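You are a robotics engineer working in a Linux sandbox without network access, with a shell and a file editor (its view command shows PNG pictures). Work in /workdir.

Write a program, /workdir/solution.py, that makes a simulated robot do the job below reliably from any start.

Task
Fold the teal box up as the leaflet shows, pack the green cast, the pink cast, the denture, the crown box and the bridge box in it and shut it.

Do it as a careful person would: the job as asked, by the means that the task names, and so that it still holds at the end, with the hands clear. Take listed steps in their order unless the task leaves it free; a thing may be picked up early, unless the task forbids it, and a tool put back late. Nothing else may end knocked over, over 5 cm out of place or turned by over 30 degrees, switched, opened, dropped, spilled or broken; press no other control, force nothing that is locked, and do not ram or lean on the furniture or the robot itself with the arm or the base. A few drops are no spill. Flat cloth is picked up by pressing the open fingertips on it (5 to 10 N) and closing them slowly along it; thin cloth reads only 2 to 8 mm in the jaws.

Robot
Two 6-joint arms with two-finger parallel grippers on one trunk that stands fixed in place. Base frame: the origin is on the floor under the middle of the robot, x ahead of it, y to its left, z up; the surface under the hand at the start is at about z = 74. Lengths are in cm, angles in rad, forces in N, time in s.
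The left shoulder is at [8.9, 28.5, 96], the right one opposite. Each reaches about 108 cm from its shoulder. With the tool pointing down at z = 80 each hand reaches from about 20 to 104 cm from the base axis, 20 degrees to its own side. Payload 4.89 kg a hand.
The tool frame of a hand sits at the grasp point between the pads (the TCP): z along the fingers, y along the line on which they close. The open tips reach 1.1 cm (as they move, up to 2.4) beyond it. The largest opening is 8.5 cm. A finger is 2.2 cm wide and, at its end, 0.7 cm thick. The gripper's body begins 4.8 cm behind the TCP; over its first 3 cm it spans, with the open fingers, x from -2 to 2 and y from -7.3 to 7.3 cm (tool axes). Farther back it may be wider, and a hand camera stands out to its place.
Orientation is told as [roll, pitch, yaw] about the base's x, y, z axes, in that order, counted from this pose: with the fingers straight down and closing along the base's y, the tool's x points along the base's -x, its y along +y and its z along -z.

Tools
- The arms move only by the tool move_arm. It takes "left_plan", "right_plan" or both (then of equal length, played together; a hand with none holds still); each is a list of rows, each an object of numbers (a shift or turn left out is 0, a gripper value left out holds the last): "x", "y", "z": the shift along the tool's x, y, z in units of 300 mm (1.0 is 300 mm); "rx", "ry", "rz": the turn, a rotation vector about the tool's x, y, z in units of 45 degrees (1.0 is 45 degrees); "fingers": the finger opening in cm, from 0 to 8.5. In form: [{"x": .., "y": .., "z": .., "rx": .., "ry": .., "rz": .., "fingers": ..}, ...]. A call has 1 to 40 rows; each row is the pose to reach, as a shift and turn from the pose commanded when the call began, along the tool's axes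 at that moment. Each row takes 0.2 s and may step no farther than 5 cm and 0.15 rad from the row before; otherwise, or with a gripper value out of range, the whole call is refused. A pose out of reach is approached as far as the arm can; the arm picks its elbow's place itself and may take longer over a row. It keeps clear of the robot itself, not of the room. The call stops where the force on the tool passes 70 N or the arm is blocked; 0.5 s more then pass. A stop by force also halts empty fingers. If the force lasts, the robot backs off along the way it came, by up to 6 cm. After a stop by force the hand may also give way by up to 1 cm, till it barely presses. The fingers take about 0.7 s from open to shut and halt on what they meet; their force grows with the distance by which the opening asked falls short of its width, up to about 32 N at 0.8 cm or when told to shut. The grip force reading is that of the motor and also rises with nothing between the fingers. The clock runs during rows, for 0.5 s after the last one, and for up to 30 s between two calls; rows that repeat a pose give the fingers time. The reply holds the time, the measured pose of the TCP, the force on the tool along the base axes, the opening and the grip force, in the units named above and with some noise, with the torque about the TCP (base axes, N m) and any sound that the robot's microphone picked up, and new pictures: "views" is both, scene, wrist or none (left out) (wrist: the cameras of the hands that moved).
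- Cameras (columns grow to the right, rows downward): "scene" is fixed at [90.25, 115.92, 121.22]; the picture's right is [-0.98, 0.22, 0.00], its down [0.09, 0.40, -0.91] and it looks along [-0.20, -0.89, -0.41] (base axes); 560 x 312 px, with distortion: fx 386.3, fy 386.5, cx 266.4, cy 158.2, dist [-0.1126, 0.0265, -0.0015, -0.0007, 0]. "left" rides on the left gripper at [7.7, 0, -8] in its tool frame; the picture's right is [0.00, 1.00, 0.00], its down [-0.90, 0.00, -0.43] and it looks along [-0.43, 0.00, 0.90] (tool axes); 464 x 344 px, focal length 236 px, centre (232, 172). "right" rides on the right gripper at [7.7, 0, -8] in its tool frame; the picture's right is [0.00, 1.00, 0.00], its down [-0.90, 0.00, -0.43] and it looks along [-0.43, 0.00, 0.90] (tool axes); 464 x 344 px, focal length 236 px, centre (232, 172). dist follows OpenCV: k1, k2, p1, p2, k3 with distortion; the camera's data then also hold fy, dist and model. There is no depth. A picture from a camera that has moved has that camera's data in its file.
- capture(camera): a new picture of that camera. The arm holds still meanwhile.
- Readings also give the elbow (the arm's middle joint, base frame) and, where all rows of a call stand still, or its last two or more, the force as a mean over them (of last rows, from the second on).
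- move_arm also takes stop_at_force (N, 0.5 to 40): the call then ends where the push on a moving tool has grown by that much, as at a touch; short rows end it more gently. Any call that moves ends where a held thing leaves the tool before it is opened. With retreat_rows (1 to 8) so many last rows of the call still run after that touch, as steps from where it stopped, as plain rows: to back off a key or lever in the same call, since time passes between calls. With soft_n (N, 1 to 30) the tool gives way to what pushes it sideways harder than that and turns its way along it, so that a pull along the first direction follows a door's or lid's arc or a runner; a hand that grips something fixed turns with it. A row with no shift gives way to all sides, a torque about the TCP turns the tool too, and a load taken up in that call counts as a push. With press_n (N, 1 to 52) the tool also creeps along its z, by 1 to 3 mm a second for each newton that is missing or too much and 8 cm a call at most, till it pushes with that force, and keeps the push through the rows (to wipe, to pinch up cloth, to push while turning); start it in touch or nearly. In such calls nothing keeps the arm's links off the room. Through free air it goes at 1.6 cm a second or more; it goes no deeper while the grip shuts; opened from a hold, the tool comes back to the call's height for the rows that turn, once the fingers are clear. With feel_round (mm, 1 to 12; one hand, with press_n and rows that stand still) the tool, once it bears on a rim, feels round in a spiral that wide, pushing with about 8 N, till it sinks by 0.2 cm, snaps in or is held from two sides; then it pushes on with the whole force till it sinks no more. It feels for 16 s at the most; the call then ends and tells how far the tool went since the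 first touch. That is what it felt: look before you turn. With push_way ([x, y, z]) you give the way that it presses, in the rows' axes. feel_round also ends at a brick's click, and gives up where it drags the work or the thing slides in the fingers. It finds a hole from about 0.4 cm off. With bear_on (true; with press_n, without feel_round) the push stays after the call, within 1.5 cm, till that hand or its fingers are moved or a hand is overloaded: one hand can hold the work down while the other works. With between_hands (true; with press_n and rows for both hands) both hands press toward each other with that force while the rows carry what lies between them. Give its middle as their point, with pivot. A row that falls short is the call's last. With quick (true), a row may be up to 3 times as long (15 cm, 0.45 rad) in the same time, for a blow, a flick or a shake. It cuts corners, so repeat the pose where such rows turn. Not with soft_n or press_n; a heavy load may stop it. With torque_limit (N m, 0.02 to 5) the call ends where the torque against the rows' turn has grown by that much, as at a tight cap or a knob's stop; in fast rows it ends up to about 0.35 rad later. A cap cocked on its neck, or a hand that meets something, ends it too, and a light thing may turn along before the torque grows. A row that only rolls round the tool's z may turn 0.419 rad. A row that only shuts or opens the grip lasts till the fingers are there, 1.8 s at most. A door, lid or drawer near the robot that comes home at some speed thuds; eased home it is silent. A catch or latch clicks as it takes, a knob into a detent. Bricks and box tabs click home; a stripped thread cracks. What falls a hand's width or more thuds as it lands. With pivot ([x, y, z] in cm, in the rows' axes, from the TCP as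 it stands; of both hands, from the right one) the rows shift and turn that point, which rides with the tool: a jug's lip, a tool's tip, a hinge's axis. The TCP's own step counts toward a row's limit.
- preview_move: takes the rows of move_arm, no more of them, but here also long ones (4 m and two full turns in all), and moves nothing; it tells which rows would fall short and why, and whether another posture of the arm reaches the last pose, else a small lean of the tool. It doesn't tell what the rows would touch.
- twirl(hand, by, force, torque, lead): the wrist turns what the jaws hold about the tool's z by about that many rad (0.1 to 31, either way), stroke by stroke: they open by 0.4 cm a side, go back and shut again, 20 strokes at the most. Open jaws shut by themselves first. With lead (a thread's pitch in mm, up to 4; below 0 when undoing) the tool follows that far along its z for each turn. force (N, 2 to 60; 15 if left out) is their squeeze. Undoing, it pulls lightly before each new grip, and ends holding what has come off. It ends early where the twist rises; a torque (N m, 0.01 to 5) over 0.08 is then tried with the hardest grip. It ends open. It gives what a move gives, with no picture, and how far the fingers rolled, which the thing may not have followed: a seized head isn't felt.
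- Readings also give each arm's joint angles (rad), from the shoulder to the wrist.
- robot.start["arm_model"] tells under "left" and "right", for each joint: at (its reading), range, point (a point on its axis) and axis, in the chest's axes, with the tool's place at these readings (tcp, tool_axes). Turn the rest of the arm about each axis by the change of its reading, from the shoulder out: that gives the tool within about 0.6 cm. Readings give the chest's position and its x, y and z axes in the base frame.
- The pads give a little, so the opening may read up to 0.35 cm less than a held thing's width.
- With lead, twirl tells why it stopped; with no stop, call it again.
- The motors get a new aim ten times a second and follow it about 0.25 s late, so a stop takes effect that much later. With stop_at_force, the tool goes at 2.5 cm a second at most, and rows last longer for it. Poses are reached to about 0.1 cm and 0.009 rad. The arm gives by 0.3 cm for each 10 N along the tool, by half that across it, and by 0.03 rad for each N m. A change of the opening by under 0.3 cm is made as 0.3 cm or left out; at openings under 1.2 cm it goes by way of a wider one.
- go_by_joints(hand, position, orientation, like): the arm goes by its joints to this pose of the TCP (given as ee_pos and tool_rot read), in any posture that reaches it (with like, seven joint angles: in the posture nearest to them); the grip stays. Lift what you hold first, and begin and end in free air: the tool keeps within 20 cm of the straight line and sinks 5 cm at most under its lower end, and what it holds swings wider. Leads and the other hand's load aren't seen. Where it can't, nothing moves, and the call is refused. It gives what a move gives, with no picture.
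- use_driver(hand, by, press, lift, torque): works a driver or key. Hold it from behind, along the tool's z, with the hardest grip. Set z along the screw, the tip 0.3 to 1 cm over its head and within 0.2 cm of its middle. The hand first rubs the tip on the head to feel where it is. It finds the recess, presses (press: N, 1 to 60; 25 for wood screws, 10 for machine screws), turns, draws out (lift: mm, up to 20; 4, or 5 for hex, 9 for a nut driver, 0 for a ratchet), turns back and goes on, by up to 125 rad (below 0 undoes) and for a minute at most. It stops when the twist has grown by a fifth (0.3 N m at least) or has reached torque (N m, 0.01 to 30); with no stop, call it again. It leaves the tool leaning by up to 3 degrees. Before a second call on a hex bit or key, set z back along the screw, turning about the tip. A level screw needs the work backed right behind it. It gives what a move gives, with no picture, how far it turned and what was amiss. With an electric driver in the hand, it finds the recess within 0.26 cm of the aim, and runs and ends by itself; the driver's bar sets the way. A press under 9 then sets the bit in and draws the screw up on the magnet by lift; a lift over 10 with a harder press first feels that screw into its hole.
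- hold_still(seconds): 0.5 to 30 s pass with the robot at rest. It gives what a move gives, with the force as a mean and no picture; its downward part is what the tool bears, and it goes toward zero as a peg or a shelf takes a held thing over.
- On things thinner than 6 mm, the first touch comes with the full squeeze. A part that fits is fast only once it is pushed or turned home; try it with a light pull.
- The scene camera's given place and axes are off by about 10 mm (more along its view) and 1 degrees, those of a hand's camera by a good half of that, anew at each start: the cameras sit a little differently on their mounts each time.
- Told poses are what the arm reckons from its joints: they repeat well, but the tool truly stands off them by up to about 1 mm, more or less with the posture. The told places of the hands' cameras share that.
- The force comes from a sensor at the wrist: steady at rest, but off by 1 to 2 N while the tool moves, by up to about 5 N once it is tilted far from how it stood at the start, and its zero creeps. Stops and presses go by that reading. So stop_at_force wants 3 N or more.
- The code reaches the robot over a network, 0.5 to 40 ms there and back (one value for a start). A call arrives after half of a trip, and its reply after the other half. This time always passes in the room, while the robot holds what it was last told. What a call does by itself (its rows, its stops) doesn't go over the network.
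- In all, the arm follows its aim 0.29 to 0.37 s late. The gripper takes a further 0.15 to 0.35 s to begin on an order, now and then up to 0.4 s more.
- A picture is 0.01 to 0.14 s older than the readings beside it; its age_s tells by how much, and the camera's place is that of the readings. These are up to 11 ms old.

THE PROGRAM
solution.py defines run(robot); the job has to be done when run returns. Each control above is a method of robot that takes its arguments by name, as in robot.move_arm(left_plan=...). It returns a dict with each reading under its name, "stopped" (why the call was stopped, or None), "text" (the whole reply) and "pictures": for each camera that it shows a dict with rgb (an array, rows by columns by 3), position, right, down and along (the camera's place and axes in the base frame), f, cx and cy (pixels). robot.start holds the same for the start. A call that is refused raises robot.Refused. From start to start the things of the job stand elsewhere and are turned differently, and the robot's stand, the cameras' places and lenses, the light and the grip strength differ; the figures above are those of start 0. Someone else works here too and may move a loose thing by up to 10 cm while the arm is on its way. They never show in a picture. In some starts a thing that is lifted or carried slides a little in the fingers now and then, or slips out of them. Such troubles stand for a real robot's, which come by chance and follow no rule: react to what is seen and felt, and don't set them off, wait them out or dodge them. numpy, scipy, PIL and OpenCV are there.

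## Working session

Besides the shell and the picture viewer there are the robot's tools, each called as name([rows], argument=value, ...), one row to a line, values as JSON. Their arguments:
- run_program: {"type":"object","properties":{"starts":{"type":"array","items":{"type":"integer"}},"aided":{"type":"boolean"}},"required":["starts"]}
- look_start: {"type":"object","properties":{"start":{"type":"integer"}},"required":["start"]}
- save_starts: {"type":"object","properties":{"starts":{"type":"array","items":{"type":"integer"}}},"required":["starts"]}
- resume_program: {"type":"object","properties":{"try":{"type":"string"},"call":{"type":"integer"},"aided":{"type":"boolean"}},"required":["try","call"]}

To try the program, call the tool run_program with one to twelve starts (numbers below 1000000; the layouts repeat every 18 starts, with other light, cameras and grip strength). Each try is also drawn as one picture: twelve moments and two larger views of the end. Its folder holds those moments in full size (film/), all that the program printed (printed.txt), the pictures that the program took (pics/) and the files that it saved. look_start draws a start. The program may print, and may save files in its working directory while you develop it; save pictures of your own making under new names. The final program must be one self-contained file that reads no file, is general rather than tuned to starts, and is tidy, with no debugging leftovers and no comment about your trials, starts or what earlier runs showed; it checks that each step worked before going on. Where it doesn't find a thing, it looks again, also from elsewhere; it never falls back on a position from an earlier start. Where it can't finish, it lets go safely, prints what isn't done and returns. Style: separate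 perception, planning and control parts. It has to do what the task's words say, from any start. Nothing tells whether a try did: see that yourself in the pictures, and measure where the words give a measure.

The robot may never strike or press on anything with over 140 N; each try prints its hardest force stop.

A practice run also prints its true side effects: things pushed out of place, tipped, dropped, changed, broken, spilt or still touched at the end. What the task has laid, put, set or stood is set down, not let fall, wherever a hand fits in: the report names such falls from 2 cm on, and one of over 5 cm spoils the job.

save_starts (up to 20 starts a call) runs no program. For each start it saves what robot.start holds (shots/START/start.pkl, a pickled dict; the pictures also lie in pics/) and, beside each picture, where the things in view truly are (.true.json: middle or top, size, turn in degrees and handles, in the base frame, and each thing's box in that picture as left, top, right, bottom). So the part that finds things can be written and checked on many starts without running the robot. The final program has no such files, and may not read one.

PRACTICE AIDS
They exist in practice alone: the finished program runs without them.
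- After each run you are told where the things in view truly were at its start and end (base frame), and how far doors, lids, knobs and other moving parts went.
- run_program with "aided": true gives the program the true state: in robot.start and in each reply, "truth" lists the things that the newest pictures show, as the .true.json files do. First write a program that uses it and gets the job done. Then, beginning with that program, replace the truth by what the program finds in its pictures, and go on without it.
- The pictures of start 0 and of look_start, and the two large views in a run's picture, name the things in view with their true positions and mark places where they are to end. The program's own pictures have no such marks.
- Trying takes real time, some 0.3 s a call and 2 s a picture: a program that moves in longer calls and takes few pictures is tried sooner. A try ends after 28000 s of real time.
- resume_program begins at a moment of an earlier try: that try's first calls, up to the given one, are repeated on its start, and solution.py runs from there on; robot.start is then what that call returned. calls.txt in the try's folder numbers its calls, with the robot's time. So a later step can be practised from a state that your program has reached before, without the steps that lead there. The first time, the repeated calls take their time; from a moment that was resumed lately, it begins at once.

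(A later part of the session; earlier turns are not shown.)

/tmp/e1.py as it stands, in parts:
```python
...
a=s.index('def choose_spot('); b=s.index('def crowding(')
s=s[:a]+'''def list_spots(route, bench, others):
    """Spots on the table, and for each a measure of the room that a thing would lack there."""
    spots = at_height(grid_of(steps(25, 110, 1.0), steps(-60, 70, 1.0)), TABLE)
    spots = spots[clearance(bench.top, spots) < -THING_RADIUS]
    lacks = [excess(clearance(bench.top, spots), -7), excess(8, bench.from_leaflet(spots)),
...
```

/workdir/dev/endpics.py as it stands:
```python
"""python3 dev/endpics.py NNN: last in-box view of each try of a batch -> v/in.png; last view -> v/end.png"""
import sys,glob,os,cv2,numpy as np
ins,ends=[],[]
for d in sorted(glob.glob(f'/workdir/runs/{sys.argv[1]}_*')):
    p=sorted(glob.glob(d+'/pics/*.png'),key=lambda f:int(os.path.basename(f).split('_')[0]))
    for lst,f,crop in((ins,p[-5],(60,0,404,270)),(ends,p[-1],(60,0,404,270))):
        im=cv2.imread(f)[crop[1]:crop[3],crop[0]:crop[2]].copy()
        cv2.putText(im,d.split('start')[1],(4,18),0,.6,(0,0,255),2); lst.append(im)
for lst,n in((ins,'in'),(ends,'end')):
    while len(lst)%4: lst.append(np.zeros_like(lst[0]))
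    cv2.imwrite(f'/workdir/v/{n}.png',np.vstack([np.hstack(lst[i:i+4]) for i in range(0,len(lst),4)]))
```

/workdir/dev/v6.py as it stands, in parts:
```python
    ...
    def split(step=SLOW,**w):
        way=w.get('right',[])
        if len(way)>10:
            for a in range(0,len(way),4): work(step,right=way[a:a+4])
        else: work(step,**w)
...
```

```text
truly, at the end (base frame, cm): teal box left lid wing middle [49.3, 8.3, 77.8], turned to 88.2 degrees (shut 90.0, open 0.0); teal box right lid wing middle [59.8, -6.9, 77.8], turned to 88.2 degrees (shut 90.0, open 0.0); teal box left side middle [48.8, 8.4, 76.9], turned to 90.3 degrees (shut 90.0, open 0.0); teal box right side middle [59.8, -7.4, 76.9], turned to 90.2 degrees (shut 90.0, open 0.0); teal box lid middle [54.9, 0.9, 79.9], turned to 90.6 degrees (shut 90.0, open 0.0); teal box wall top middle [47.8, -4.0, 79.6], turned to 90.6 degrees (shut 90.0, open 0.0); teal box back wall middle [61.1, 5.2, 76.9], turned to 87.5 degrees (shut 90.0, open 0.0); teal box lid flap middle [48.5, -3.5, 77.8], turned to 88.9 degrees (shut 90.0, open 0.0); teal box inner wall middle [48.1, -3.7, 76.9], turned to 88.6 degrees (shut 90.0, open 0.0); teal box front wall middle [47.5, -4.2, 76.9], turned to 89.5 degrees (shut 90.0, open 0.0)
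truly, parts that move: teal box left back ear turns from 90 (shut) to 0 (open) degrees: 0 at the start, -64.1 to 149.2 on the way, 89.5 at the end; teal box left lid wing turns from 90 (shut) to 0 (open) degrees: 0 at the start, 0 to 118.6 on the way, 88.2 at the end; teal box inner wall turns from 90 (shut) to 0 (open) degrees: -0 at the start, -0 to 108.8 on the way, 88.6 at the end; teal box left side turns from 90 (shut) to 0 (open) degrees: 0 at the start, 0 to 156.5 on the way, 90.3 at the end; teal box wall top turns from 90 (shut) to 0 (open) degrees: -0 at the start, -0 to 98.5 on the way, 90.6 at the end; teal box front wall turns from 90 (shut) to 0 (open) degrees: -0 at the start, -0 to 90.8 on the way, 89.5 at the end; teal box left front ear turns from 90 (shut) to 0 (open) degrees: -0 at the start, -64.2 to 143.4 on the way, 89.6 at the end; teal box back wall turns from 90 (shut) to 0 (open) degrees: -0 at the start, -0 to 90.4 on the way, 87.5 at the end
The box is folded, packed and shut.

start 168: the program ran to its end; ended at 927 s after 443 calls; force stops 0; side effects: none; picture: runs/063_start168/film.png
truly, at the start (base frame, cm): teal box middle [83.1, 30.0, 74.1], turned 148.0 degrees; green cast middle [111.5, 49.6, 75.3], turned 36.0 degrees; teal box inside top [83.1, 29.9, 74.3], turned 148.0 degrees; pink cast middle [106.8, 60.3, 75.3], turned 71.0 degrees; denture middle [64.3, -11.4, 75.0], turned 49.0 degrees; crown box middle [45.4, 8.5, 75.1], turned 133.0 degrees; bridge box middle [48.6, -0.4, 75.1], turned 35.0 degrees; teal box lid flap middle [66.8, 3.4, 74.1], turned to 0.0 degrees (shut 90.0, open 0.0); teal box right side middle [72.6, 36.5, 74.1], turned to 0.0 degrees (shut 90.0, open 0.0); teal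 box right back ear middle [66.9, 27.4, 74.1], turned to 0.0 degrees (shut 90.0, open 0.0); teal box right front ear middle [78.2, 45.7, 74.1], turned to -0.0 degrees (shut 90.0, open 0.0); teal box right lid wing middle [62.2, 17.5, 74.1], turned to 0.0 degrees (shut 90.0, open 0.0); teal box lid middle [72.0, 11.9, 74.1], turned to 0.0 degrees (shut 90.0, open 0.0); teal box left lid wing middle [81.4, 5.6, 74.1], turned to 0.0 degrees (shut 90.0, open 0.0)
truly, at the end (base frame, cm): teal box left lid wing middle [49.4, 7.8, 77.7], turned to 88.2 degrees (shut 90.0, open 0.0); teal box right lid wing middle [60.4, -7.2, 77.7], turned to 88.2 degrees (shut 90.0, open 0.0); teal box left side middle [49.0, 7.9, 76.9], turned to 90.1 degrees (shut 90.0, open 0.0); teal box right side middle [60.3, -7.7, 76.9], turned to 90.1 degrees (shut 90.0, open 0.0); teal box lid middle [55.2, 0.6, 79.8], turned to 91.0 degrees (shut 90.0, open 0.0); teal box wall top middle [48.3, -4.5, 79.6], turned to 91.5 degrees (shut 90.0, open 0.0); teal box back wall middle [61.3, 5.0, 76.9], turned to 87.6 degrees (shut 90.0, open 0.0); teal box lid flap middle [49.0, -4.0, 77.7], turned to 88.6 degrees (shut 90.0, open 0.0); teal box inner wall middle [48.6, -4.3, 76.9], turned to 87.8 degrees (shut 90.0, open 0.0); teal box front wall middle [48.0, -4.7, 76.9], turned to 89.5 degrees (shut 90.0, open 0.0)
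truly, parts that move: teal box lid flap turns from 90 (shut) to 0 (open) degrees: 0 at the start, 0 to 109.1 on the way, 88.6 at the end; teal box right side turns from 90 (shut) to 0 (open) degrees: 0 at the start, 0 to 157.2 on the way, 90.1 at the end; teal box right back ear turns from 90 (shut) to 0 (open) degrees: 0 at the start, -66.2 to 148.3 on the way, 89.5 at the end; teal box right front ear turns from 90 (shut) to 0 (open) degrees: -0 at the start, -66.2 to 145.7 on the way, 89.6 at the end; teal box right lid wing turns from 90 (shut) to 0 (open) degrees: 0 at the start, -1.3 to 110.3 on the way, 88.2 at the end; teal box lid turns from 90 (shut) to 0 (open) degrees: 0 at the start, -0.1 to 91 on the way, 91 at the end; teal box left lid wing turns from 90 (shut) to 0 (open) degrees: 0 at the start, 0 to 119 on the way, 88.2 at the end; teal box front wall turns from 90 (shut) to 0 (open) degrees: -0 at the start, -0 to 90.7 on the way, 89.5 at the end
The box is folded, packed and shut.

start 169: the program ran to its end; ended at 876 s after 411 calls; force stops 0; side effects: none; picture: runs/063_start169/film.png
truly, at the start (base frame, cm): teal box middle [73.6, 23.9, 74.1], turned -64.0 degrees; green cast middle [97.5, 57.7, 75.3], turned 9.0 degrees; teal box inside top [73.7, 24.0, 74.3], turned -64.0 degrees; pink cast middle [105.0, 49.7, 75.3], turned -164.0 degrees; denture middle [50.1, -5.4, 75.0], turned 131.0 degrees; crown box middle [48.4, 13.1, 75.1], turned -121.0 degrees; bridge box middle [62.7, -3.7, 75.1], turned -34.0 degrees; teal box right front ear middle [69.2, 8.1, 74.1], turned to -0.0 degrees (shut 90.0, open 0.0); teal box left side middle [68.2, 35.1, 74.1], turned to 0.0 degrees (shut 90.0, open 0.0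); teal box left back ear middle [77.9, 39.7, 74.1], turned to 0.0 degrees (shut 90.0, open 0.0); teal box left front ear middle [58.5, 30.4, 74.1], turned to -0.0 degrees (shut 90.0, open 0.0); teal box right side middle [78.9, 12.7, 74.1], turned to 0.0 degrees (shut 90.0, open 0.0); teal box inner wall middle [58.2, 16.5, 74.1], turned to -0.0 degrees (shut 90.0, open 0.0); teal box wall top middle [60.9, 17.8, 74.1], turned to -0.0 degrees (shut 90.0, open 0.0); teal box front wall middle [63.7, 19.2, 74.1], turned to -0.0 degrees (shut 90.0, open 0.0); teal box left lid wing middle [88.2, 43.5, 74.1], turned to 0.0 degrees (shut 90.0, open 0.0)
truly, at the end (base frame, cm): teal box left lid wing middle [49.4, 8.2, 77.7], turned to 88.2 degrees (shut 90.0, open 0.0); teal box right lid wing middle [60.3, -6.8, 77.7], turned to 88.2 degrees (shut 90.0, open 0.0); teal box left side middle [48.9, 8.3, 76.9], turned to 90.2 degrees (shut 90.0, open 0.0); teal box right side middle [60.3, -7.3, 76.9], turned to 90.1 degrees (shut 90.0, open 0.0); teal box lid middle [55.2, 1.0, 79.8], turned to 90.9 degrees (shut 90.0, open 0.0); teal box wall top middle [48.2, -4.1, 79.6], turned to 92.9 degrees (shut 90.0, open 0.0); teal box back wall middle [61.3, 5.4, 76.9], turned to 87.6 degrees (shut 90.0, open 0.0); teal box lid flap middle [48.9, -3.6, 77.7], turned to 88.6 degrees (shut 90.0, open 0.0); teal box inner wall middle [48.5, -3.9, 76.9], turned to 86.3 degrees (shut 90.0, open 0.0); teal box front wall middle [48.0, -4.3, 76.9], turned to 89.5 degrees (shut 90.0, open 0.0)
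truly, parts that move: teal box right front ear turns from 90 (shut) to 0 (open) degrees: -0 at the start, -66.6 to 145.3 on the way, 89.6 at the end; teal box left side turns from 90 (shut) to 0 (open) degrees: 0 at the start, 0 to 156.5 on the way, 90.2 at the end; teal box left back ear turns from 90 (shut) to 0 (open) degrees: 0 at the start, -64.1 to 148.3 on the way, 89.5 at the end; teal box left front ear turns from 90 (shut) to 0 (open) degrees: -0 at the start, -64.2 to 146 on the way, 89.6 at the end; teal box right side turns from 90 (shut) to 0 (open) degrees: 0 at the start, 0 to 157.3 on the way, 90.1 at the end; teal box inner wall turns from 90 (shut) to 0 (open) degrees: -0 at the start, -0 to 108.7 on the way, 86.3 at the end; teal box wall top turns from 90 (shut) to 0 (open) degrees: -0 at the start, -0 to 98.5 on the way, 92.9 at the end; teal box front wall turns from 90 (shut) to 0 (open) degrees: -0 at the start, -0 to 90.7 on the way, 89.5 at the end
The box is folded, packed and shut.

start 170: the program ran to its end; ended at 906 s after 422 calls; force stops 0; side effects: none; picture: runs/063_start170/film.png
truly, at the start (base frame, cm): teal box middle [74.7, 27.1, 74.1], turned -48.0 degrees; green cast middle [98.0, 60.3, 75.3], turned -131.0 degrees; teal box inside top [74.9, 27.2, 74.3], turned -48.0 degrees; pink cast middle [112.3, 45.9, 75.3], turned 90.0 degrees; denture middle [54.0, -12.4, 75.0], turned -65.0 degrees; crown box middle [51.7, 16.1, 75.1], turned 149.0 degrees; bridge box middle [54.8, 0.1, 75.1], turned 150.0 degrees; teal box right front ear middle [75.2, 10.7, 74.1], turned to -0.0 degrees (shut 90.0, open 0.0); teal box left side middle [66.3, 36.3, 74.1], turned to -0.0 degrees (shut 90.0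, open 0.0); teal box inner wall middle [62.2, 15.6, 74.1], turned to -0.0 degrees (shut 90.0, open 0.0); teal box left front ear middle [58.4, 29.0, 74.1], turned to -0.0 degrees (shut 90.0, open 0.0); teal box wall top middle [64.4, 17.7, 74.1], turned to -0.0 degrees (shut 90.0, open 0.0); teal box left back ear middle [74.3, 43.5, 74.1], turned to 0.0 degrees (shut 90.0, open 0.0); teal box front wall middle [66.7, 19.7, 74.1], turned to -0.0 degrees (shut 90.0, open 0.0); teal box right side middle [83.1, 18.0, 74.1], turned to 0.0 degrees (shut 90.0, open 0.0); teal box left lid wing middle [83.1, 50.1, 74.1], turned to 0.0 degrees (shut 90.0, open 0.0)
truly, at the end (base frame, cm): teal box left lid wing middle [49.3, 7.3, 77.8], turned to 88.2 degrees (shut 90.0, open 0.0); teal box right lid wing middle [60.2, -7.7, 77.8], turned to 88.1 degrees (shut 90.0, open 0.0); teal box left side middle [48.9, 7.4, 76.9], turned to 90.0 degrees (shut 90.0, open 0.0); teal box right side middle [60.2, -8.2, 76.9], turned to 89.9 degrees (shut 90.0, open 0.0); teal box lid middle [55.1, 0.0, 79.9], turned to 90.7 degrees (shut 90.0, open 0.0); teal box wall top middle [48.2, -5.0, 79.7], turned to 90.2 degrees (shut 90.0, open 0.0); teal box back wall middle [61.2, 4.5, 76.9], turned to 87.6 degrees (shut 90.0, open 0.0); teal box lid flap middle [48.8, -4.5, 77.8], turned to 88.8 degrees (shut 90.0, open 0.0); teal box inner wall middle [48.5, -4.8, 76.9], turned to 89.1 degrees (shut 90.0, open 0.0); teal box front wall middle [47.9, -5.2, 76.9], turned to 89.5 degrees (shut 90.0, open 0.0)
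truly, parts that move: teal box right front ear turns from 90 (shut) to 0 (open) degrees: -0 at the start, -63.8 to 145.6 on the way, 89.6 at the end; teal box left side turns from 90 (shut) to 0 (open) degrees: -0 at the start, -0 to 157 on the way, 90 at the end; teal box inner wall turns from 90 (shut) to 0 (open) degrees: -0 at the start, -0 to 108.9 on the way, 89.1 at the end; teal box left front ear turns from 90 (shut) to 0 (open) degrees: -0 at the start, -65.5 to 143.2 on the way, 89.6 at the end; teal box wall top turns from 90 (shut) to 0 (open) degrees: -0 at the start, -0 to 98.4 on the way, 90.2 at the end; teal box left back ear turns from 90 (shut) to 0 (open) degrees: 0 at the start, -65.5 to 147.5 on the way, 89.5 at the end; teal box front wall turns from 90 (shut) to 0 (open) degrees: -0 at the start, -0 to 90.8 on the way, 89.5 at the end; teal box right side turns from 90 (shut) to 0 (open) degrees: 0 at the start, 0 to 156.5 on the way, 89.9 at the end
The denture has slipped out of the fingers.
The box is folded, packed and shut.

start 171: the program ran to its end; ended at 836 s after 392 calls; force stops 0; side effects: none; picture: runs/063_start171/film.png
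truly, at the start (base frame, cm): teal box middle [70.4, 24.1, 74.1], turned -35.0 degrees; green cast middle [97.1, 59.7, 75.3], turned -35.0 degrees; teal box inside top [70.5, 24.2, 74.3], turned -35.0 degrees; pink cast middle [112.1, 47.7, 75.3], turned 89.0 degrees; denture middle [50.1, 0.2, 75.0], turned -6.0 degrees; crown box middle [41.9, 4.0, 75.1], turned 147.0 degrees; bridge box middle [64.2, -2.4, 75.1], turned -61.0 degrees; teal box left back ear middle [66.5, 40.0, 74.1], turned to 0.0 degrees (shut 90.0, open 0.0); teal box left lid wing middle [73.6, 48.3, 74.1], turned to 0.0 degrees (shut 90.0, open 0.0); teal box inner wall middle [60.6, 10.1, 74.1], turned to -0.0 degrees (shut 90.0, open 0.0); teal box left side middle [60.3, 31.2, 74.1], turned to 0.0 degrees (shut 90.0, open 0.0); teal box wall top middle [62.4, 12.6, 74.1], turned to -0.0 degrees (shut 90.0, open 0.0); teal box back wall middle [76.7, 33.0, 74.1], turned to -0.0 degrees (shut 90.0, open 0.0); teal box lid middle [82.7, 41.5, 74.1], turned to 0.0 degrees (shut 90.0, open 0.0); teal box front wall middle [64.2, 15.1, 74.1], turned to -0.0 degrees (shut 90.0, open 0.0); teal box right front ear middle [74.4, 8.1, 74.1], turned to -0.0 degrees (shut 90.0, open 0.0)
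truly, at the end (base frame, cm): teal box left lid wing middle [48.0, 12.9, 77.8], turned to 88.1 degrees (shut 90.0, open 0.0); teal box right lid wing middle [57.1, -3.3, 77.8], turned to 88.1 degrees (shut 90.0, open 0.0); teal box left side middle [47.6, 13.1, 76.9], turned to 90.0 degrees (shut 90.0, open 0.0); teal box right side middle [57.0, -3.8, 76.9], turned to 90.0 degrees (shut 90.0, open 0.0); teal box lid middle [52.9, 5.0, 79.9], turned to 90.8 degrees (shut 90.0, open 0.0); teal box wall top middle [45.4, 0.9, 79.6], turned to 91.1 degrees (shut 90.0, open 0.0); teal box back wall middle [59.5, 8.7, 76.9], turned to 87.6 degrees (shut 90.0, open 0.0); teal box lid flap middle [46.1, 1.3, 77.8], turned to 88.7 degrees (shut 90.0, open 0.0); teal box inner wall middle [45.7, 1.0, 76.9], turned to 88.2 degrees (shut 90.0, open 0.0); teal box front wall middle [45.1, 0.7, 76.9], turned to 89.5 degrees (shut 90.0, open 0.0); leaflet middle [97.0, -2.1, 87.3], turned -145.0 degrees
truly, parts that move: teal box left back ear turns from 90 (shut) to 0 (open) degrees: 0 at the start, -67.2 to 147.8 on the way, 89.5 at the end; teal box left lid wing turns from 90 (shut) to 0 (open) degrees: 0 at the start, 0 to 118.8 on the way, 88.1 at the end; teal box inner wall turns from 90 (shut) to 0 (open) degrees: -0 at the start, -0 to 108.5 on the way, 88.2 at the end; teal box left side turns from 90 (shut) to 0 (open) degrees: 0 at the start, 0 to 157.5 on the way, 90 at the end; teal box wall top turns from 90 (shut) to 0 (open) degrees: -0 at the start, -0 to 98.4 on the way, 91.1 at the end; teal box back wall turns from 90 (shut) to 0 (open) degrees: -0 at the start, -0 to 90.4 on the way, 87.6 at the end; teal box lid turns from 90 (shut) to 0 (open) degrees: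 0 at the start, -0.2 to 90.8 on the way, 90.8 at the end; teal box front wall turns from 90 (shut) to 0 (open) degrees: -0 at the start, -0 to 90.8 on the way, 89.5 at the end
The box is folded, packed and shut.

start 172: the program ran to its end; ended at 63 s after 46 calls; force stops 0; side effects: none; picture: runs/063_start172/film.png
truly, at the start (base frame, cm): teal box middle [76.0, 34.3, 74.1], turned -15.0 degrees; green cast middle [106.1, 68.1, 75.3], turned 134.0 degrees; teal box inside top [76.0, 34.5, 74.3], turned -15.0 degrees; pink cast middle [107.3, 48.9, 75.3], turned -176.0 degrees; denture middle [67.4, -4.4, 75.0], turned -79.0 degrees; crown box middle [46.0, 8.7, 75.1], turned 37.0 degrees; bridge box middle [53.0, 3.4, 75.1], turned 97.0 degrees; teal box left side middle [64.0, 37.5, 74.1], turned to 0.0 degrees (shut 90.0, open 0.0); teal box left back ear middle [66.7, 47.9, 74.1], turned to 0.0 degrees (shut 90.0, open 0.0); teal box left front ear middle [61.3, 27.1, 74.1], turned to -0.0 degrees (shut 90.0, open 0.0); teal box left lid wing middle [70.6, 58.1, 74.1], turned to 0.0 degrees (shut 90.0, open 0.0); teal box back wall middle [78.8, 44.9, 74.1], turned to -0.0 degrees (shut 90.0, open 0.0); teal box inner wall middle [71.6, 17.8, 74.1], turned to -0.0 degrees (shut 90.0, open 0.0); teal box front wall middle [73.2, 23.7, 74.1], turned to -0.0 degrees (shut 90.0, open 0.0); teal box wall top middle [72.4, 20.8, 74.1], turned to -0.0 degrees (shut 90.0, open 0.0)
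truly, at the end (base frame, cm): teal box middle [76.0, 34.3, 74.1], turned -15.0 degrees; green cast middle [106.1, 68.1, 75.3], turned 134.0 degrees; teal box inside top [76.0, 34.5, 74.3], turned -15.0 degrees; pink cast middle [107.3, 48.9, 75.3], turned -176.0 degrees; denture middle [67.4, -4.4, 75.0], turned -79.0 degrees; crown box middle [46.0, 8.7, 75.1], turned 37.0 degrees; bridge box middle [53.0, 3.4, 75.1], turned 97.0 degrees; teal box lid middle [81.4, 54.9, 74.1], turned to -0.0 degrees (shut 90.0, open 0.0); teal box left lid wing middle [70.6, 58.1, 74.1], turned to 0.0 degrees (shut 90.0, open 0.0); teal box lid flap middle [84.0, 64.5, 74.1], turned to 0.0 degrees (shut 90.0, open 0.0); teal box back wall middle [78.8, 44.9, 74.1], turned to -0.0 degrees (shut 90.0, open 0.0); teal box left back ear middle [66.7, 47.9, 74.1], turned to 0.0 degrees (shut 90.0, open 0.0); teal box right lid wing middle [92.5, 52.4, 74.1], turned to 0.0 degrees (shut 90.0, open 0.0)
truly, parts that move: teal box left side turns from 90 (shut) to 0 (open) degrees: 0 at the start, 0 to 0 on the way, 0 at the end; teal box left back ear turns from 90 (shut) to 0 (open) degrees: 0 at the start, 0 to 0 on the way, 0 at the end; teal box left front ear turns from 90 (shut) to 0 (open) degrees: -0 at the start, -0 to -0 on the way, -0 at the end; teal box left lid wing turns from 90 (shut) to 0 (open) degrees: 0 at the start, 0 to 0 on the way, 0 at the end; teal box back wall turns from 90 (shut) to 0 (open) degrees: -0 at the start, -0 to -0 on the way, -0 at the end; teal box inner wall turns from 90 (shut) to 0 (open) degrees: -0 at the start, -0 to -0 on the way, -0 at the end; teal box front wall turns from 90 (shut) to 0 (open) degrees: -0 at the start, -0 to -0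 on the way, -0 at the end; teal box wall top turns from 90 (shut) to 0 (open) degrees: -0 at the start, -0 to -0 on the way, -0 at the end
Stopped: the teal blank was not found.
Not done: making room, folding the box, packing, shutting the box. Not packed: green cast, pink cast, denture, crown box, bridge box.

start 173: the program ran to its end; ended at 1002 s after 469 calls; force stops 0; side effects: none; picture: runs/063_start173/film.png
truly, at the start (base frame, cm): teal box middle [81.5, 23.2, 74.1], turned 166.0 degrees; green cast middle [103.4, 56.0, 75.3], turned 142.0 degrees; teal box inside top [81.4, 23.1, 74.3], turned 166.0 degrees; pink cast middle [111.1, 39.9, 75.3], turned 161.0 degrees; denture middle [55.7, -3.1, 75.0], turned -20.0 degrees; crown box middle [48.5, 7.5, 75.1], turned -144.0 degrees; bridge box middle [58.4, 11.7, 75.1], turned 37.0 degrees; teal box right lid wing middle [65.1, 5.1, 74.1], turned to 0.0 degrees (shut 90.0, open 0.0); teal box lid flap middle [73.7, -7.1, 74.1], turned to 0.0 degrees (shut 90.0, open 0.0); teal box right front ear middle [72.2, 36.7, 74.1], turned to -0.0 degrees (shut 90.0, open 0.0); teal box lid middle [76.1, 2.6, 74.1], turned to 0.0 degrees (shut 90.0, open 0.0); teal box right side middle [69.5, 26.3, 74.1], turned to 0.0 degrees (shut 90.0, open 0.0); teal box right back ear middle [66.8, 15.9, 74.1], turned to 0.0 degrees (shut 90.0, open 0.0); teal box back wall middle [78.7, 12.6, 74.1], turned to -0.0 degrees (shut 90.0, open 0.0)
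truly, at the end (base frame, cm): teal box left lid wing middle [49.5, 8.2, 77.8], turned to 88.2 degrees (shut 90.0, open 0.0); teal box right lid wing middle [60.2, -6.9, 77.8], turned to 88.1 degrees (shut 90.0, open 0.0); teal box left side middle [49.0, 8.3, 76.9], turned to 90.0 degrees (shut 90.0, open 0.0); teal box right side middle [60.2, -7.4, 76.9], turned to 90.0 degrees (shut 90.0, open 0.0); teal box lid middle [55.2, 0.9, 79.9], turned to 90.8 degrees (shut 90.0, open 0.0); teal box wall top middle [48.2, -4.1, 79.6], turned to 90.6 degrees (shut 90.0, open 0.0); teal box back wall middle [61.4, 5.2, 76.9], turned to 87.6 degrees (shut 90.0, open 0.0); teal box lid flap middle [48.9, -3.6, 77.8], turned to 88.7 degrees (shut 90.0, open 0.0); teal box inner wall middle [48.5, -3.9, 76.9], turned to 88.7 degrees (shut 90.0, open 0.0); teal box front wall middle [47.9, -4.3, 76.9], turned to 89.5 degrees (shut 90.0, open 0.0)
truly, parts that move: teal box right lid wing turns from 90 (shut) to 0 (open) degrees: 0 at the start, -4 to 109.7 on the way, 88.1 at the end; teal box lid flap turns from 90 (shut) to 0 (open) degrees: 0 at the start, 0 to 108.3 on the way, 88.7 at the end; teal box right front ear turns from 90 (shut) to 0 (open) degrees: -0 at the start, -64 to 142.9 on the way, 89.6 at the end; teal box lid turns from 90 (shut) to 0 (open) degrees: 0 at the start, -0.1 to 90.8 on the way, 90.8 at the end; teal box right side turns from 90 (shut) to 0 (open) degrees: 0 at the start, 0 to 156.5 on the way, 90 at the end; teal box right back ear turns from 90 (shut) to 0 (open) degrees: 0 at the start, -64 to 147.5 on the way, 89.5 at the end; teal box back wall turns from 90 (shut) to 0 (open) degrees: -0 at the start, -0.1 to 90.4 on the way, 87.6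 at the end; teal box front wall turns from 90 (shut) to 0 (open) degrees: -0 at the start, -0 to 90.8 on the way, 89.5 at the end
The box is folded, packed and shut.

start 174: the program ran to its end; ended at 866 s after 403 calls; force stops 0; side effects: none; picture: runs/063_start174/film.png
truly, at the start (base frame, cm): teal box middle [75.7, 22.2, 74.1], turned -31.0 degrees; green cast middle [107.9, 60.7, 75.3], turned -25.0 degrees; teal box inside top [75.8, 22.4, 74.3], turned -31.0 degrees; pink cast middle [97.4, 54.1, 75.3], turned -103.0 degrees; denture middle [66.9, -14.9, 75.0], turned 86.0 degrees; crown box middle [56.1, -1.1, 75.1], turned -161.0 degrees; bridge box middle [53.3, 10.8, 75.1], turned 155.0 degrees; teal box inner wall middle [66.8, 7.7, 74.1], turned to -0.0 degrees (shut 90.0, open 0.0); teal box wall top middle [68.4, 10.3, 74.1], turned to -0.0 degrees (shut 90.0, open 0.0); teal box front wall middle [70.0, 12.9, 74.1], turned to -0.0 degrees (shut 90.0, open 0.0); teal box left front ear middle [59.5, 19.5, 74.1], turned to -0.0 degrees (shut 90.0, open 0.0); teal box right front ear middle [80.7, 6.6, 74.1], turned to -0.0 degrees (shut 90.0, open 0.0); teal box left side middle [65.1, 28.7, 74.1], turned to 0.0 degrees (shut 90.0, open 0.0); teal box left back ear middle [70.7, 37.9, 74.1], turned to 0.0 degrees (shut 90.0, open 0.0); teal box left lid wing middle [77.3, 46.6, 74.1], turned to 0.0 degrees (shut 90.0, open 0.0)
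truly, at the end (base frame, cm): teal box left lid wing middle [48.3, 7.4, 77.7], turned to 88.2 degrees (shut 90.0, open 0.0); teal box right lid wing middle [60.2, -6.9, 77.7], turned to 88.2 degrees (shut 90.0, open 0.0); teal box left side middle [47.8, 7.5, 76.9], turned to 90.1 degrees (shut 90.0, open 0.0); teal box right side middle [60.2, -7.4, 76.9], turned to 90.0 degrees (shut 90.0, open 0.0); teal box lid middle [54.6, 0.5, 79.8], turned to 91.0 degrees (shut 90.0, open 0.0); teal box wall top middle [48.0, -5.0, 79.7], turned to 90.5 degrees (shut 90.0, open 0.0); teal box back wall middle [60.4, 5.3, 76.9], turned to 87.6 degrees (shut 90.0, open 0.0); teal box lid flap middle [48.6, -4.5, 77.7], turned to 88.6 degrees (shut 90.0, open 0.0); teal box inner wall middle [48.3, -4.7, 76.9], turned to 88.8 degrees (shut 90.0, open 0.0); teal box front wall middle [47.7, -5.2, 76.9], turned to 89.5 degrees (shut 90.0, open 0.0)
truly, parts that move: teal box inner wall turns from 90 (shut) to 0 (open) degrees: -0 at the start, -0 to 108.8 on the way, 88.8 at the end; teal box wall top turns from 90 (shut) to 0 (open) degrees: -0 at the start, -0 to 98.4 on the way, 90.5 at the end; teal box front wall turns from 90 (shut) to 0 (open) degrees: -0 at the start, -0 to 90.8 on the way, 89.5 at the end; teal box left front ear turns from 90 (shut) to 0 (open) degrees: -0 at the start, -64.9 to 142.2 on the way, 89.6 at the end; teal box right front ear turns from 90 (shut) to 0 (open) degrees: -0 at the start, -66.3 to 144.1 on the way, 89.6 at the end; teal box left side turns from 90 (shut) to 0 (open) degrees: 0 at the start, 0 to 156.8 on the way, 90.1 at the end; teal box left back ear turns from 90 (shut) to 0 (open) degrees: 0 at the start, -64.8 to 147.3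 on the way, 89.5 at the end; teal box left lid wing turns from 90 (shut) to 0 (open) degrees: 0 at the start, 0 to 119.3 on the way, 88.2 at the end
The box is folded, packed and shut.

start 175: the program ran to its end; ended at 902 s after 415 calls; force stops 0; side effects: none; picture: runs/063_start175/film.png
truly, at the start (base frame, cm): teal box middle [76.1, 22.6, 74.1], turned -17.0 degrees; green cast middle [106.1, 62.8, 75.3], turned 62.0 degrees; teal box inside top [76.1, 22.7, 74.3], turned -17.0 degrees; pink cast middle [99.4, 53.7, 75.3], turned -60.0 degrees; denture middle [56.0, -14.4, 75.0], turned -77.0 degrees; crown box middle [51.5, 15.8, 75.1], turned -12.0 degrees; bridge box middle [52.1, 1.2, 75.1], turned 165.0 degrees; teal box inner wall middle [71.0, 6.3, 74.1], turned to -0.0 degrees (shut 90.0, open 0.0); teal box left front ear middle [61.0, 16.0, 74.1], turned to -0.0 degrees (shut 90.0, open 0.0); teal box wall top middle [71.9, 9.2, 74.1], turned to -0.0 degrees (shut 90.0, open 0.0); teal box front wall middle [72.8, 12.1, 74.1], turned to -0.0 degrees (shut 90.0, open 0.0); teal box left back ear middle [67.4, 36.5, 74.1], turned to 0.0 degrees (shut 90.0, open 0.0); teal box left side middle [64.2, 26.2, 74.1], turned to 0.0 degrees (shut 90.0, open 0.0); teal box right front ear middle [84.7, 8.6, 74.1], turned to -0.0 degrees (shut 90.0, open 0.0); teal box left lid wing middle [71.7, 46.6, 74.1], turned to 0.0 degrees (shut 90.0, open 0.0)
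truly, at the end (base frame, cm): teal box left lid wing middle [49.1, 8.0, 77.8], turned to 88.2 degrees (shut 90.0, open 0.0); teal box right lid wing middle [60.1, -6.9, 77.8], turned to 88.2 degrees (shut 90.0, open 0.0); teal box left side middle [48.6, 8.1, 76.9], turned to 90.1 degrees (shut 90.0, open 0.0); teal box right side middle [60.1, -7.3, 76.9], turned to 90.3 degrees (shut 90.0, open 0.0); teal box lid middle [54.9, 0.8, 79.9], turned to 90.7 degrees (shut 90.0, open 0.0); teal box wall top middle [48.0, -4.3, 79.7], turned to 90.1 degrees (shut 90.0, open 0.0); teal box back wall middle [61.0, 5.3, 76.9], turned to 87.6 degrees (shut 90.0, open 0.0); teal box lid flap middle [48.7, -3.8, 77.8], turned to 88.8 degrees (shut 90.0, open 0.0); teal box inner wall middle [48.3, -4.1, 76.9], turned to 89.2 degrees (shut 90.0, open 0.0); teal box front wall middle [47.8, -4.5, 76.9], turned to 89.5 degrees (shut 90.0, open 0.0)
truly, parts that move: teal box inner wall turns from 90 (shut) to 0 (open) degrees: -0 at the start, -0 to 108.9 on the way, 89.2 at the end; teal box left front ear turns from 90 (shut) to 0 (open) degrees: -0 at the start, -66 to 144.1 on the way, 89.6 at the end; teal box wall top turns from 90 (shut) to 0 (open) degrees: -0 at the start, -0 to 98.5 on the way, 90.1 at the end; teal box front wall turns from 90 (shut) to 0 (open) degrees: -0 at the start, -0 to 90.8 on the way, 89.5 at the end; teal box left back ear turns from 90 (shut) to 0 (open) degrees: 0 at the start, -66 to 149.7 on the way, 89.5 at the end; teal box left side turns from 90 (shut) to 0 (open) degrees: 0 at the start, 0 to 157.1 on the way, 90.1 at the end; teal box right front ear turns from 90 (shut) to 0 (open) degrees: -0 at the start, -66 to 144.3 on the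 way, 89.6 at the end; teal box left lid wing turns from 90 (shut) to 0 (open) degrees: 0 at the start, 0 to 118.2 on the way, 88.2 at the end
The box is folded, packed and shut.
```

```bash
cd /workdir && cp solution.py dev/solution_v2.py && ls runs/063_start172/pics | head -20 && python3 - <<'E'
import glob,os,cv2,numpy as np
p=sorted(glob.glob('/workdir/runs/063_start172/pics/*.png'),key=lambda f:int(os.path.basename(f).split('_')[0]))
p=[f for f in p if 'scene' not in f][:8]
ims=[]
for f in p:
    im=cv2.resize(cv2.imread(f),(348,258)); cv2.putText(im,os.path.basename(f),(4,18),0,.5,(0,0,255),1); ims.append(im)
cv2.imwrite('/workdir/v/a.png',np.vstack([np.hstack(ims[i:i+4]) for i in (0,4)]))
E
```

```text
000_left.json
000_left.png
000_right.json
000_right.png
000_scene.json
000_scene.png
003_right.json
003_right.png
006_right.json
006_right.png
008_right.json
008_right.png
012_left.json
012_left.png
014_left.json
014_left.png
016_left.json
016_left.png
020_right.json
020_right.png
```

View /workdir/v/a.png

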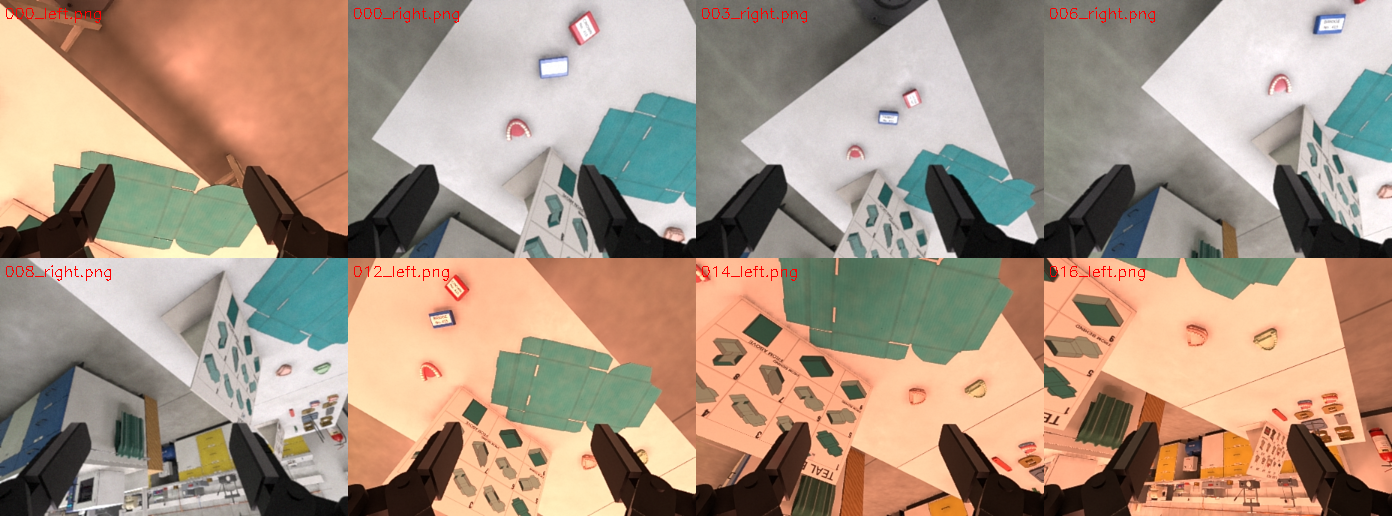

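```bash
cd /workdir && python3 - <<'E'
import cv2,numpy as np,glob,os
def px(f,pts):
    im=cv2.blur(cv2.imread(f)[...,::-1],(7,7)); print(os.path.basename(f),{k:im[int(y*4/3),int(x*4/3)].tolist() for k,(x,y) in pts.items()})
d='runs/063_start172/pics/'
px(d+'000_left.png',dict(table=(30,80),blank=(140,200),floor=(280,80),finger=(90,200)))
px(d+'012_left.png',dict(table=(130,40),table2=(20,170),blank=(230,135),floor=(300,40),finger=(90,200)))
px(d+'014_left.png',dict(table=(280,110),blank=(190,50),leaf=(30,50),floor=(335,40),finger=(90,200)))
px(d+'003_right.png',dict(table=(150,70),blank=(280,190),floor=(50,40),finger=(70,200)))
E
ls shots | wc -l; ls shots | tr '\n' ' '; cat runs/063_start172/pics/012_left.json
```

```text
000_left.png {'table': [255, 226, 180], 'blank': [141, 170, 137], 'floor': [210, 135, 101], 'finger': [40, 25, 17]}
012_left.png {'table': [255, 189, 149], 'table2': [225, 150, 107], 'blank': [126, 155, 125], 'floor': [195, 126, 93], 'finger': [54, 31, 21]}
014_left.png {'table': [255, 207, 165], 'blank': [97, 129, 103], 'leaf': [254, 175, 136], 'floor': [168, 107, 80], 'finger': [54, 29, 20]}
003_right.png {'table': [211, 205, 207], 'blank': [76, 151, 156], 'floor': [119, 117, 110], 'finger': [29, 29, 29]}
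18
0 1 10 11 12 13 14 15 16 17 2 3 4 5 6 7 8 9 {"position": [50.25, 25.25, 125.49], "right": [0.0536, 0.9986, 0.0011], "down": [0.903, -0.0489, 0.4267], "along": [0.4261, -0.022, -0.9044], "f": 236.1, "cx": 232.0, "cy": 172.0, "age_s": 0.129}
```

save_starts(starts=[200,201,202,203,204,205,206,207,208,209,210,211,212,213,214,215,216,217,218,219])

```text
shots/200: start.pkl, pics/000_scene.true.json, pics/000_right.true.json, pics/000_left.true.json
shots/201: start.pkl, pics/000_scene.true.json, pics/000_right.true.json, pics/000_left.true.json
shots/202: start.pkl, pics/000_scene.true.json, pics/000_right.true.json, pics/000_left.true.json
shots/203: start.pkl, pics/000_scene.true.json, pics/000_right.true.json, pics/000_left.true.json
shots/204: start.pkl, pics/000_scene.true.json, pics/000_right.true.json, pics/000_left.true.json
shots/205: start.pkl, pics/000_scene.true.json, pics/000_right.true.json, pics/000_left.true.json
shots/206: start.pkl, pics/000_scene.true.json, pics/000_right.true.json, pics/000_left.true.json
shots/207: start.pkl, pics/000_scene.true.json, pics/000_right.true.json, pics/000_left.true.json
shots/208: start.pkl, pics/000_scene.true.json, pics/000_right.true.json, pics/000_left.true.json
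shots/209: start.pkl, pics/000_scene.true.json, pics/000_right.true.json, pics/000_left.true.json
shots/210: start.pkl, pics/000_scene.true.json, pics/000_right.true.json, pics/000_left.true.json
shots/211: start.pkl, pics/000_scene.true.json, pics/000_right.true.json, pics/000_left.true.json
shots/212: start.pkl, pics/000_scene.true.json, pics/000_right.true.json, pics/000_left.true.json
shots/213: start.pkl, pics/000_scene.true.json, pics/000_right.true.json, pics/000_left.true.json
shots/214: start.pkl, pics/000_scene.true.json, pics/000_right.true.json, pics/000_left.true.json
shots/215: start.pkl, pics/000_scene.true.json, pics/000_right.true.json, pics/000_left.true.json
shots/216: start.pkl, pics/000_scene.true.json, pics/000_right.true.json, pics/000_left.true.json
shots/217: start.pkl, pics/000_scene.true.json, pics/000_right.true.json, pics/000_left.true.json
shots/218: start.pkl, pics/000_scene.true.json, pics/000_right.true.json, pics/000_left.true.json
shots/219: start.pkl, pics/000_scene.true.json, pics/000_right.true.json, pics/000_left.true.json
```

save_starts(starts=[220,221,222,223,224,225,226,227,228,229,230,231,232,233,234,235,236,237,238,239])

```text
shots/220: start.pkl, pics/000_scene.true.json, pics/000_right.true.json, pics/000_left.true.json
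shots/221: start.pkl, pics/000_scene.true.json, pics/000_right.true.json, pics/000_left.true.json
shots/222: start.pkl, pics/000_scene.true.json, pics/000_right.true.json, pics/000_left.true.json
shots/223: start.pkl, pics/000_scene.true.json, pics/000_right.true.json, pics/000_left.true.json
shots/224: start.pkl, pics/000_scene.true.json, pics/000_right.true.json, pics/000_left.true.json
shots/225: start.pkl, pics/000_scene.true.json, pics/000_right.true.json, pics/000_left.true.json
shots/226: start.pkl, pics/000_scene.true.json, pics/000_right.true.json, pics/000_left.true.json
shots/227: start.pkl, pics/000_scene.true.json, pics/000_right.true.json, pics/000_left.true.json
shots/228: start.pkl, pics/000_scene.true.json, pics/000_right.true.json, pics/000_left.true.json
shots/229: start.pkl, pics/000_scene.true.json, pics/000_right.true.json, pics/000_left.true.json
shots/230: start.pkl, pics/000_scene.true.json, pics/000_right.true.json, pics/000_left.true.json
shots/231: start.pkl, pics/000_scene.true.json, pics/000_right.true.json, pics/000_left.true.json
shots/232: start.pkl, pics/000_scene.true.json, pics/000_right.true.json, pics/000_left.true.json
shots/233: start.pkl, pics/000_scene.true.json, pics/000_right.true.json, pics/000_left.true.json
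shots/234: start.pkl, pics/000_scene.true.json, pics/000_right.true.json, pics/000_left.true.json
shots/235: start.pkl, pics/000_scene.true.json, pics/000_right.true.json, pics/000_left.true.json
shots/236: start.pkl, pics/000_scene.true.json, pics/000_right.true.json, pics/000_left.true.json
shots/237: start.pkl, pics/000_scene.true.json, pics/000_right.true.json, pics/000_left.true.json
shots/238: start.pkl, pics/000_scene.true.json, pics/000_right.true.json, pics/000_left.true.json
shots/239: start.pkl, pics/000_scene.true.json, pics/000_right.true.json, pics/000_left.true.json
```

save_starts(starts=[240,241,242,243,244,245,246,247,248,249,250,251,252,253,254,255,256,257,258,259])

```text
shots/240: start.pkl, pics/000_scene.true.json, pics/000_right.true.json, pics/000_left.true.json
shots/241: start.pkl, pics/000_scene.true.json, pics/000_right.true.json, pics/000_left.true.json
shots/242: start.pkl, pics/000_scene.true.json, pics/000_right.true.json, pics/000_left.true.json
shots/243: start.pkl, pics/000_scene.true.json, pics/000_right.true.json, pics/000_left.true.json
shots/244: start.pkl, pics/000_scene.true.json, pics/000_right.true.json, pics/000_left.true.json
shots/245: start.pkl, pics/000_scene.true.json, pics/000_right.true.json, pics/000_left.true.json
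shots/246: start.pkl, pics/000_scene.true.json, pics/000_right.true.json, pics/000_left.true.json
shots/247: start.pkl, pics/000_scene.true.json, pics/000_right.true.json, pics/000_left.true.json
shots/248: start.pkl, pics/000_scene.true.json, pics/000_right.true.json, pics/000_left.true.json
shots/249: start.pkl, pics/000_scene.true.json, pics/000_right.true.json, pics/000_left.true.json
shots/250: start.pkl, pics/000_scene.true.json, pics/000_right.true.json, pics/000_left.true.json
shots/251: start.pkl, pics/000_scene.true.json, pics/000_right.true.json, pics/000_left.true.json
shots/252: start.pkl, pics/000_scene.true.json, pics/000_right.true.json, pics/000_left.true.json
shots/253: start.pkl, pics/000_scene.true.json, pics/000_right.true.json, pics/000_left.true.json
shots/254: start.pkl, pics/000_scene.true.json, pics/000_right.true.json, pics/000_left.true.json
shots/255: start.pkl, pics/000_scene.true.json, pics/000_right.true.json, pics/000_left.true.json
shots/256: start.pkl, pics/000_scene.true.json, pics/000_right.true.json, pics/000_left.true.json
shots/257: start.pkl, pics/000_scene.true.json, pics/000_right.true.json, pics/000_left.true.json
shots/258: start.pkl, pics/000_scene.true.json, pics/000_right.true.json, pics/000_left.true.json
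shots/259: start.pkl, pics/000_scene.true.json, pics/000_right.true.json, pics/000_left.true.json
```

save_starts(starts=[260,261,262,263,264,265,266,267,268,269,270,271,272,273,274,275,276,277,278,279])

```text
shots/260: start.pkl, pics/000_scene.true.json, pics/000_right.true.json, pics/000_left.true.json
shots/261: start.pkl, pics/000_scene.true.json, pics/000_right.true.json, pics/000_left.true.json
shots/262: start.pkl, pics/000_scene.true.json, pics/000_right.true.json, pics/000_left.true.json
shots/263: start.pkl, pics/000_scene.true.json, pics/000_right.true.json, pics/000_left.true.json
shots/264: start.pkl, pics/000_scene.true.json, pics/000_right.true.json, pics/000_left.true.json
shots/265: start.pkl, pics/000_scene.true.json, pics/000_right.true.json, pics/000_left.true.json
shots/266: start.pkl, pics/000_scene.true.json, pics/000_right.true.json, pics/000_left.true.json
shots/267: start.pkl, pics/000_scene.true.json, pics/000_right.true.json, pics/000_left.true.json
shots/268: start.pkl, pics/000_scene.true.json, pics/000_right.true.json, pics/000_left.true.json
shots/269: start.pkl, pics/000_scene.true.json, pics/000_right.true.json, pics/000_left.true.json
shots/270: start.pkl, pics/000_scene.true.json, pics/000_right.true.json, pics/000_left.true.json
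shots/271: start.pkl, pics/000_scene.true.json, pics/000_right.true.json, pics/000_left.true.json
shots/272: start.pkl, pics/000_scene.true.json, pics/000_right.true.json, pics/000_left.true.json
shots/273: start.pkl, pics/000_scene.true.json, pics/000_right.true.json, pics/000_left.true.json
shots/274: start.pkl, pics/000_scene.true.json, pics/000_right.true.json, pics/000_left.true.json
shots/275: start.pkl, pics/000_scene.true.json, pics/000_right.true.json, pics/000_left.true.json
shots/276: start.pkl, pics/000_scene.true.json, pics/000_right.true.json, pics/000_left.true.json
shots/277: start.pkl, pics/000_scene.true.json, pics/000_right.true.json, pics/000_left.true.json
shots/278: start.pkl, pics/000_scene.true.json, pics/000_right.true.json, pics/000_left.true.json
shots/279: start.pkl, pics/000_scene.true.json, pics/000_right.true.json, pics/000_left.true.json
```

save_starts(starts=[280,281,282,283,284,285,286,287,288,289,290,291,292,293,294,295,296,297,298,299])

```text
shots/280: start.pkl, pics/000_scene.true.json, pics/000_right.true.json, pics/000_left.true.json
shots/281: start.pkl, pics/000_scene.true.json, pics/000_right.true.json, pics/000_left.true.json
shots/282: start.pkl, pics/000_scene.true.json, pics/000_right.true.json, pics/000_left.true.json
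shots/283: start.pkl, pics/000_scene.true.json, pics/000_right.true.json, pics/000_left.true.json
shots/284: start.pkl, pics/000_scene.true.json, pics/000_right.true.json, pics/000_left.true.json
shots/285: start.pkl, pics/000_scene.true.json, pics/000_right.true.json, pics/000_left.true.json
shots/286: start.pkl, pics/000_scene.true.json, pics/000_right.true.json, pics/000_left.true.json
shots/287: start.pkl, pics/000_scene.true.json, pics/000_right.true.json, pics/000_left.true.json
shots/288: start.pkl, pics/000_scene.true.json, pics/000_right.true.json, pics/000_left.true.json
shots/289: start.pkl, pics/000_scene.true.json, pics/000_right.true.json, pics/000_left.true.json
shots/290: start.pkl, pics/000_scene.true.json, pics/000_right.true.json, pics/000_left.true.json
shots/291: start.pkl, pics/000_scene.true.json, pics/000_right.true.json, pics/000_left.true.json
shots/292: start.pkl, pics/000_scene.true.json, pics/000_right.true.json, pics/000_left.true.json
shots/293: start.pkl, pics/000_scene.true.json, pics/000_right.true.json, pics/000_left.true.json
shots/294: start.pkl, pics/000_scene.true.json, pics/000_right.true.json, pics/000_left.true.json
shots/295: start.pkl, pics/000_scene.true.json, pics/000_right.true.json, pics/000_left.true.json
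shots/296: start.pkl, pics/000_scene.true.json, pics/000_right.true.json, pics/000_left.true.json
shots/297: start.pkl, pics/000_scene.true.json, pics/000_right.true.json, pics/000_left.true.json
shots/298: start.pkl, pics/000_scene.true.json, pics/000_right.true.json, pics/000_left.true.json
shots/299: start.pkl, pics/000_scene.true.json, pics/000_right.true.json, pics/000_left.true.json
```

save_starts(starts=[300,301,302,303,304,305,306,307,308,309,310,311,312,313,314,315,316,317,318,319])

```text
shots/300: start.pkl, pics/000_scene.true.json, pics/000_right.true.json, pics/000_left.true.json
shots/301: start.pkl, pics/000_scene.true.json, pics/000_right.true.json, pics/000_left.true.json
shots/302: start.pkl, pics/000_scene.true.json, pics/000_right.true.json, pics/000_left.true.json
shots/303: start.pkl, pics/000_scene.true.json, pics/000_right.true.json, pics/000_left.true.json
shots/304: start.pkl, pics/000_scene.true.json, pics/000_right.true.json, pics/000_left.true.json
shots/305: start.pkl, pics/000_scene.true.json, pics/000_right.true.json, pics/000_left.true.json
shots/306: start.pkl, pics/000_scene.true.json, pics/000_right.true.json, pics/000_left.true.json
shots/307: start.pkl, pics/000_scene.true.json, pics/000_right.true.json, pics/000_left.true.json
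shots/308: start.pkl, pics/000_scene.true.json, pics/000_right.true.json, pics/000_left.true.json
shots/309: start.pkl, pics/000_scene.true.json, pics/000_right.true.json, pics/000_left.true.json
shots/310: start.pkl, pics/000_scene.true.json, pics/000_right.true.json, pics/000_left.true.json
shots/311: start.pkl, pics/000_scene.true.json, pics/000_right.true.json, pics/000_left.true.json
shots/312: start.pkl, pics/000_scene.true.json, pics/000_right.true.json, pics/000_left.true.json
shots/313: start.pkl, pics/000_scene.true.json, pics/000_right.true.json, pics/000_left.true.json
shots/314: start.pkl, pics/000_scene.true.json, pics/000_right.true.json, pics/000_left.true.json
shots/315: start.pkl, pics/000_scene.true.json, pics/000_right.true.json, pics/000_left.true.json
shots/316: start.pkl, pics/000_scene.true.json, pics/000_right.true.json, pics/000_left.true.json
shots/317: start.pkl, pics/000_scene.true.json, pics/000_right.true.json, pics/000_left.true.json
shots/318: start.pkl, pics/000_scene.true.json, pics/000_right.true.json, pics/000_left.true.json
shots/319: start.pkl, pics/000_scene.true.json, pics/000_right.true.json, pics/000_left.true.json
```

save_starts(starts=[320,321,322,323,324,325,326,327,328,329,330,331,332,333,334,335,336,337,338,339])

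```text
shots/320: start.pkl, pics/000_scene.true.json, pics/000_right.true.json, pics/000_left.true.json
shots/321: start.pkl, pics/000_scene.true.json, pics/000_right.true.json, pics/000_left.true.json
shots/322: start.pkl, pics/000_scene.true.json, pics/000_right.true.json, pics/000_left.true.json
shots/323: start.pkl, pics/000_scene.true.json, pics/000_right.true.json, pics/000_left.true.json
shots/324: start.pkl, pics/000_scene.true.json, pics/000_right.true.json, pics/000_left.true.json
shots/325: start.pkl, pics/000_scene.true.json, pics/000_right.true.json, pics/000_left.true.json
shots/326: start.pkl, pics/000_scene.true.json, pics/000_right.true.json, pics/000_left.true.json
shots/327: start.pkl, pics/000_scene.true.json, pics/000_right.true.json, pics/000_left.true.json
shots/328: start.pkl, pics/000_scene.true.json, pics/000_right.true.json, pics/000_left.true.json
shots/329: start.pkl, pics/000_scene.true.json, pics/000_right.true.json, pics/000_left.true.json
shots/330: start.pkl, pics/000_scene.true.json, pics/000_right.true.json, pics/000_left.true.json
shots/331: start.pkl, pics/000_scene.true.json, pics/000_right.true.json, pics/000_left.true.json
shots/332: start.pkl, pics/000_scene.true.json, pics/000_right.true.json, pics/000_left.true.json
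shots/333: start.pkl, pics/000_scene.true.json, pics/000_right.true.json, pics/000_left.true.json
shots/334: start.pkl, pics/000_scene.true.json, pics/000_right.true.json, pics/000_left.true.json
shots/335: start.pkl, pics/000_scene.true.json, pics/000_right.true.json, pics/000_left.true.json
shots/336: start.pkl, pics/000_scene.true.json, pics/000_right.true.json, pics/000_left.true.json
shots/337: start.pkl, pics/000_scene.true.json, pics/000_right.true.json, pics/000_left.true.json
shots/338: start.pkl, pics/000_scene.true.json, pics/000_right.true.json, pics/000_left.true.json
shots/339: start.pkl, pics/000_scene.true.json, pics/000_right.true.json, pics/000_left.true.json
```

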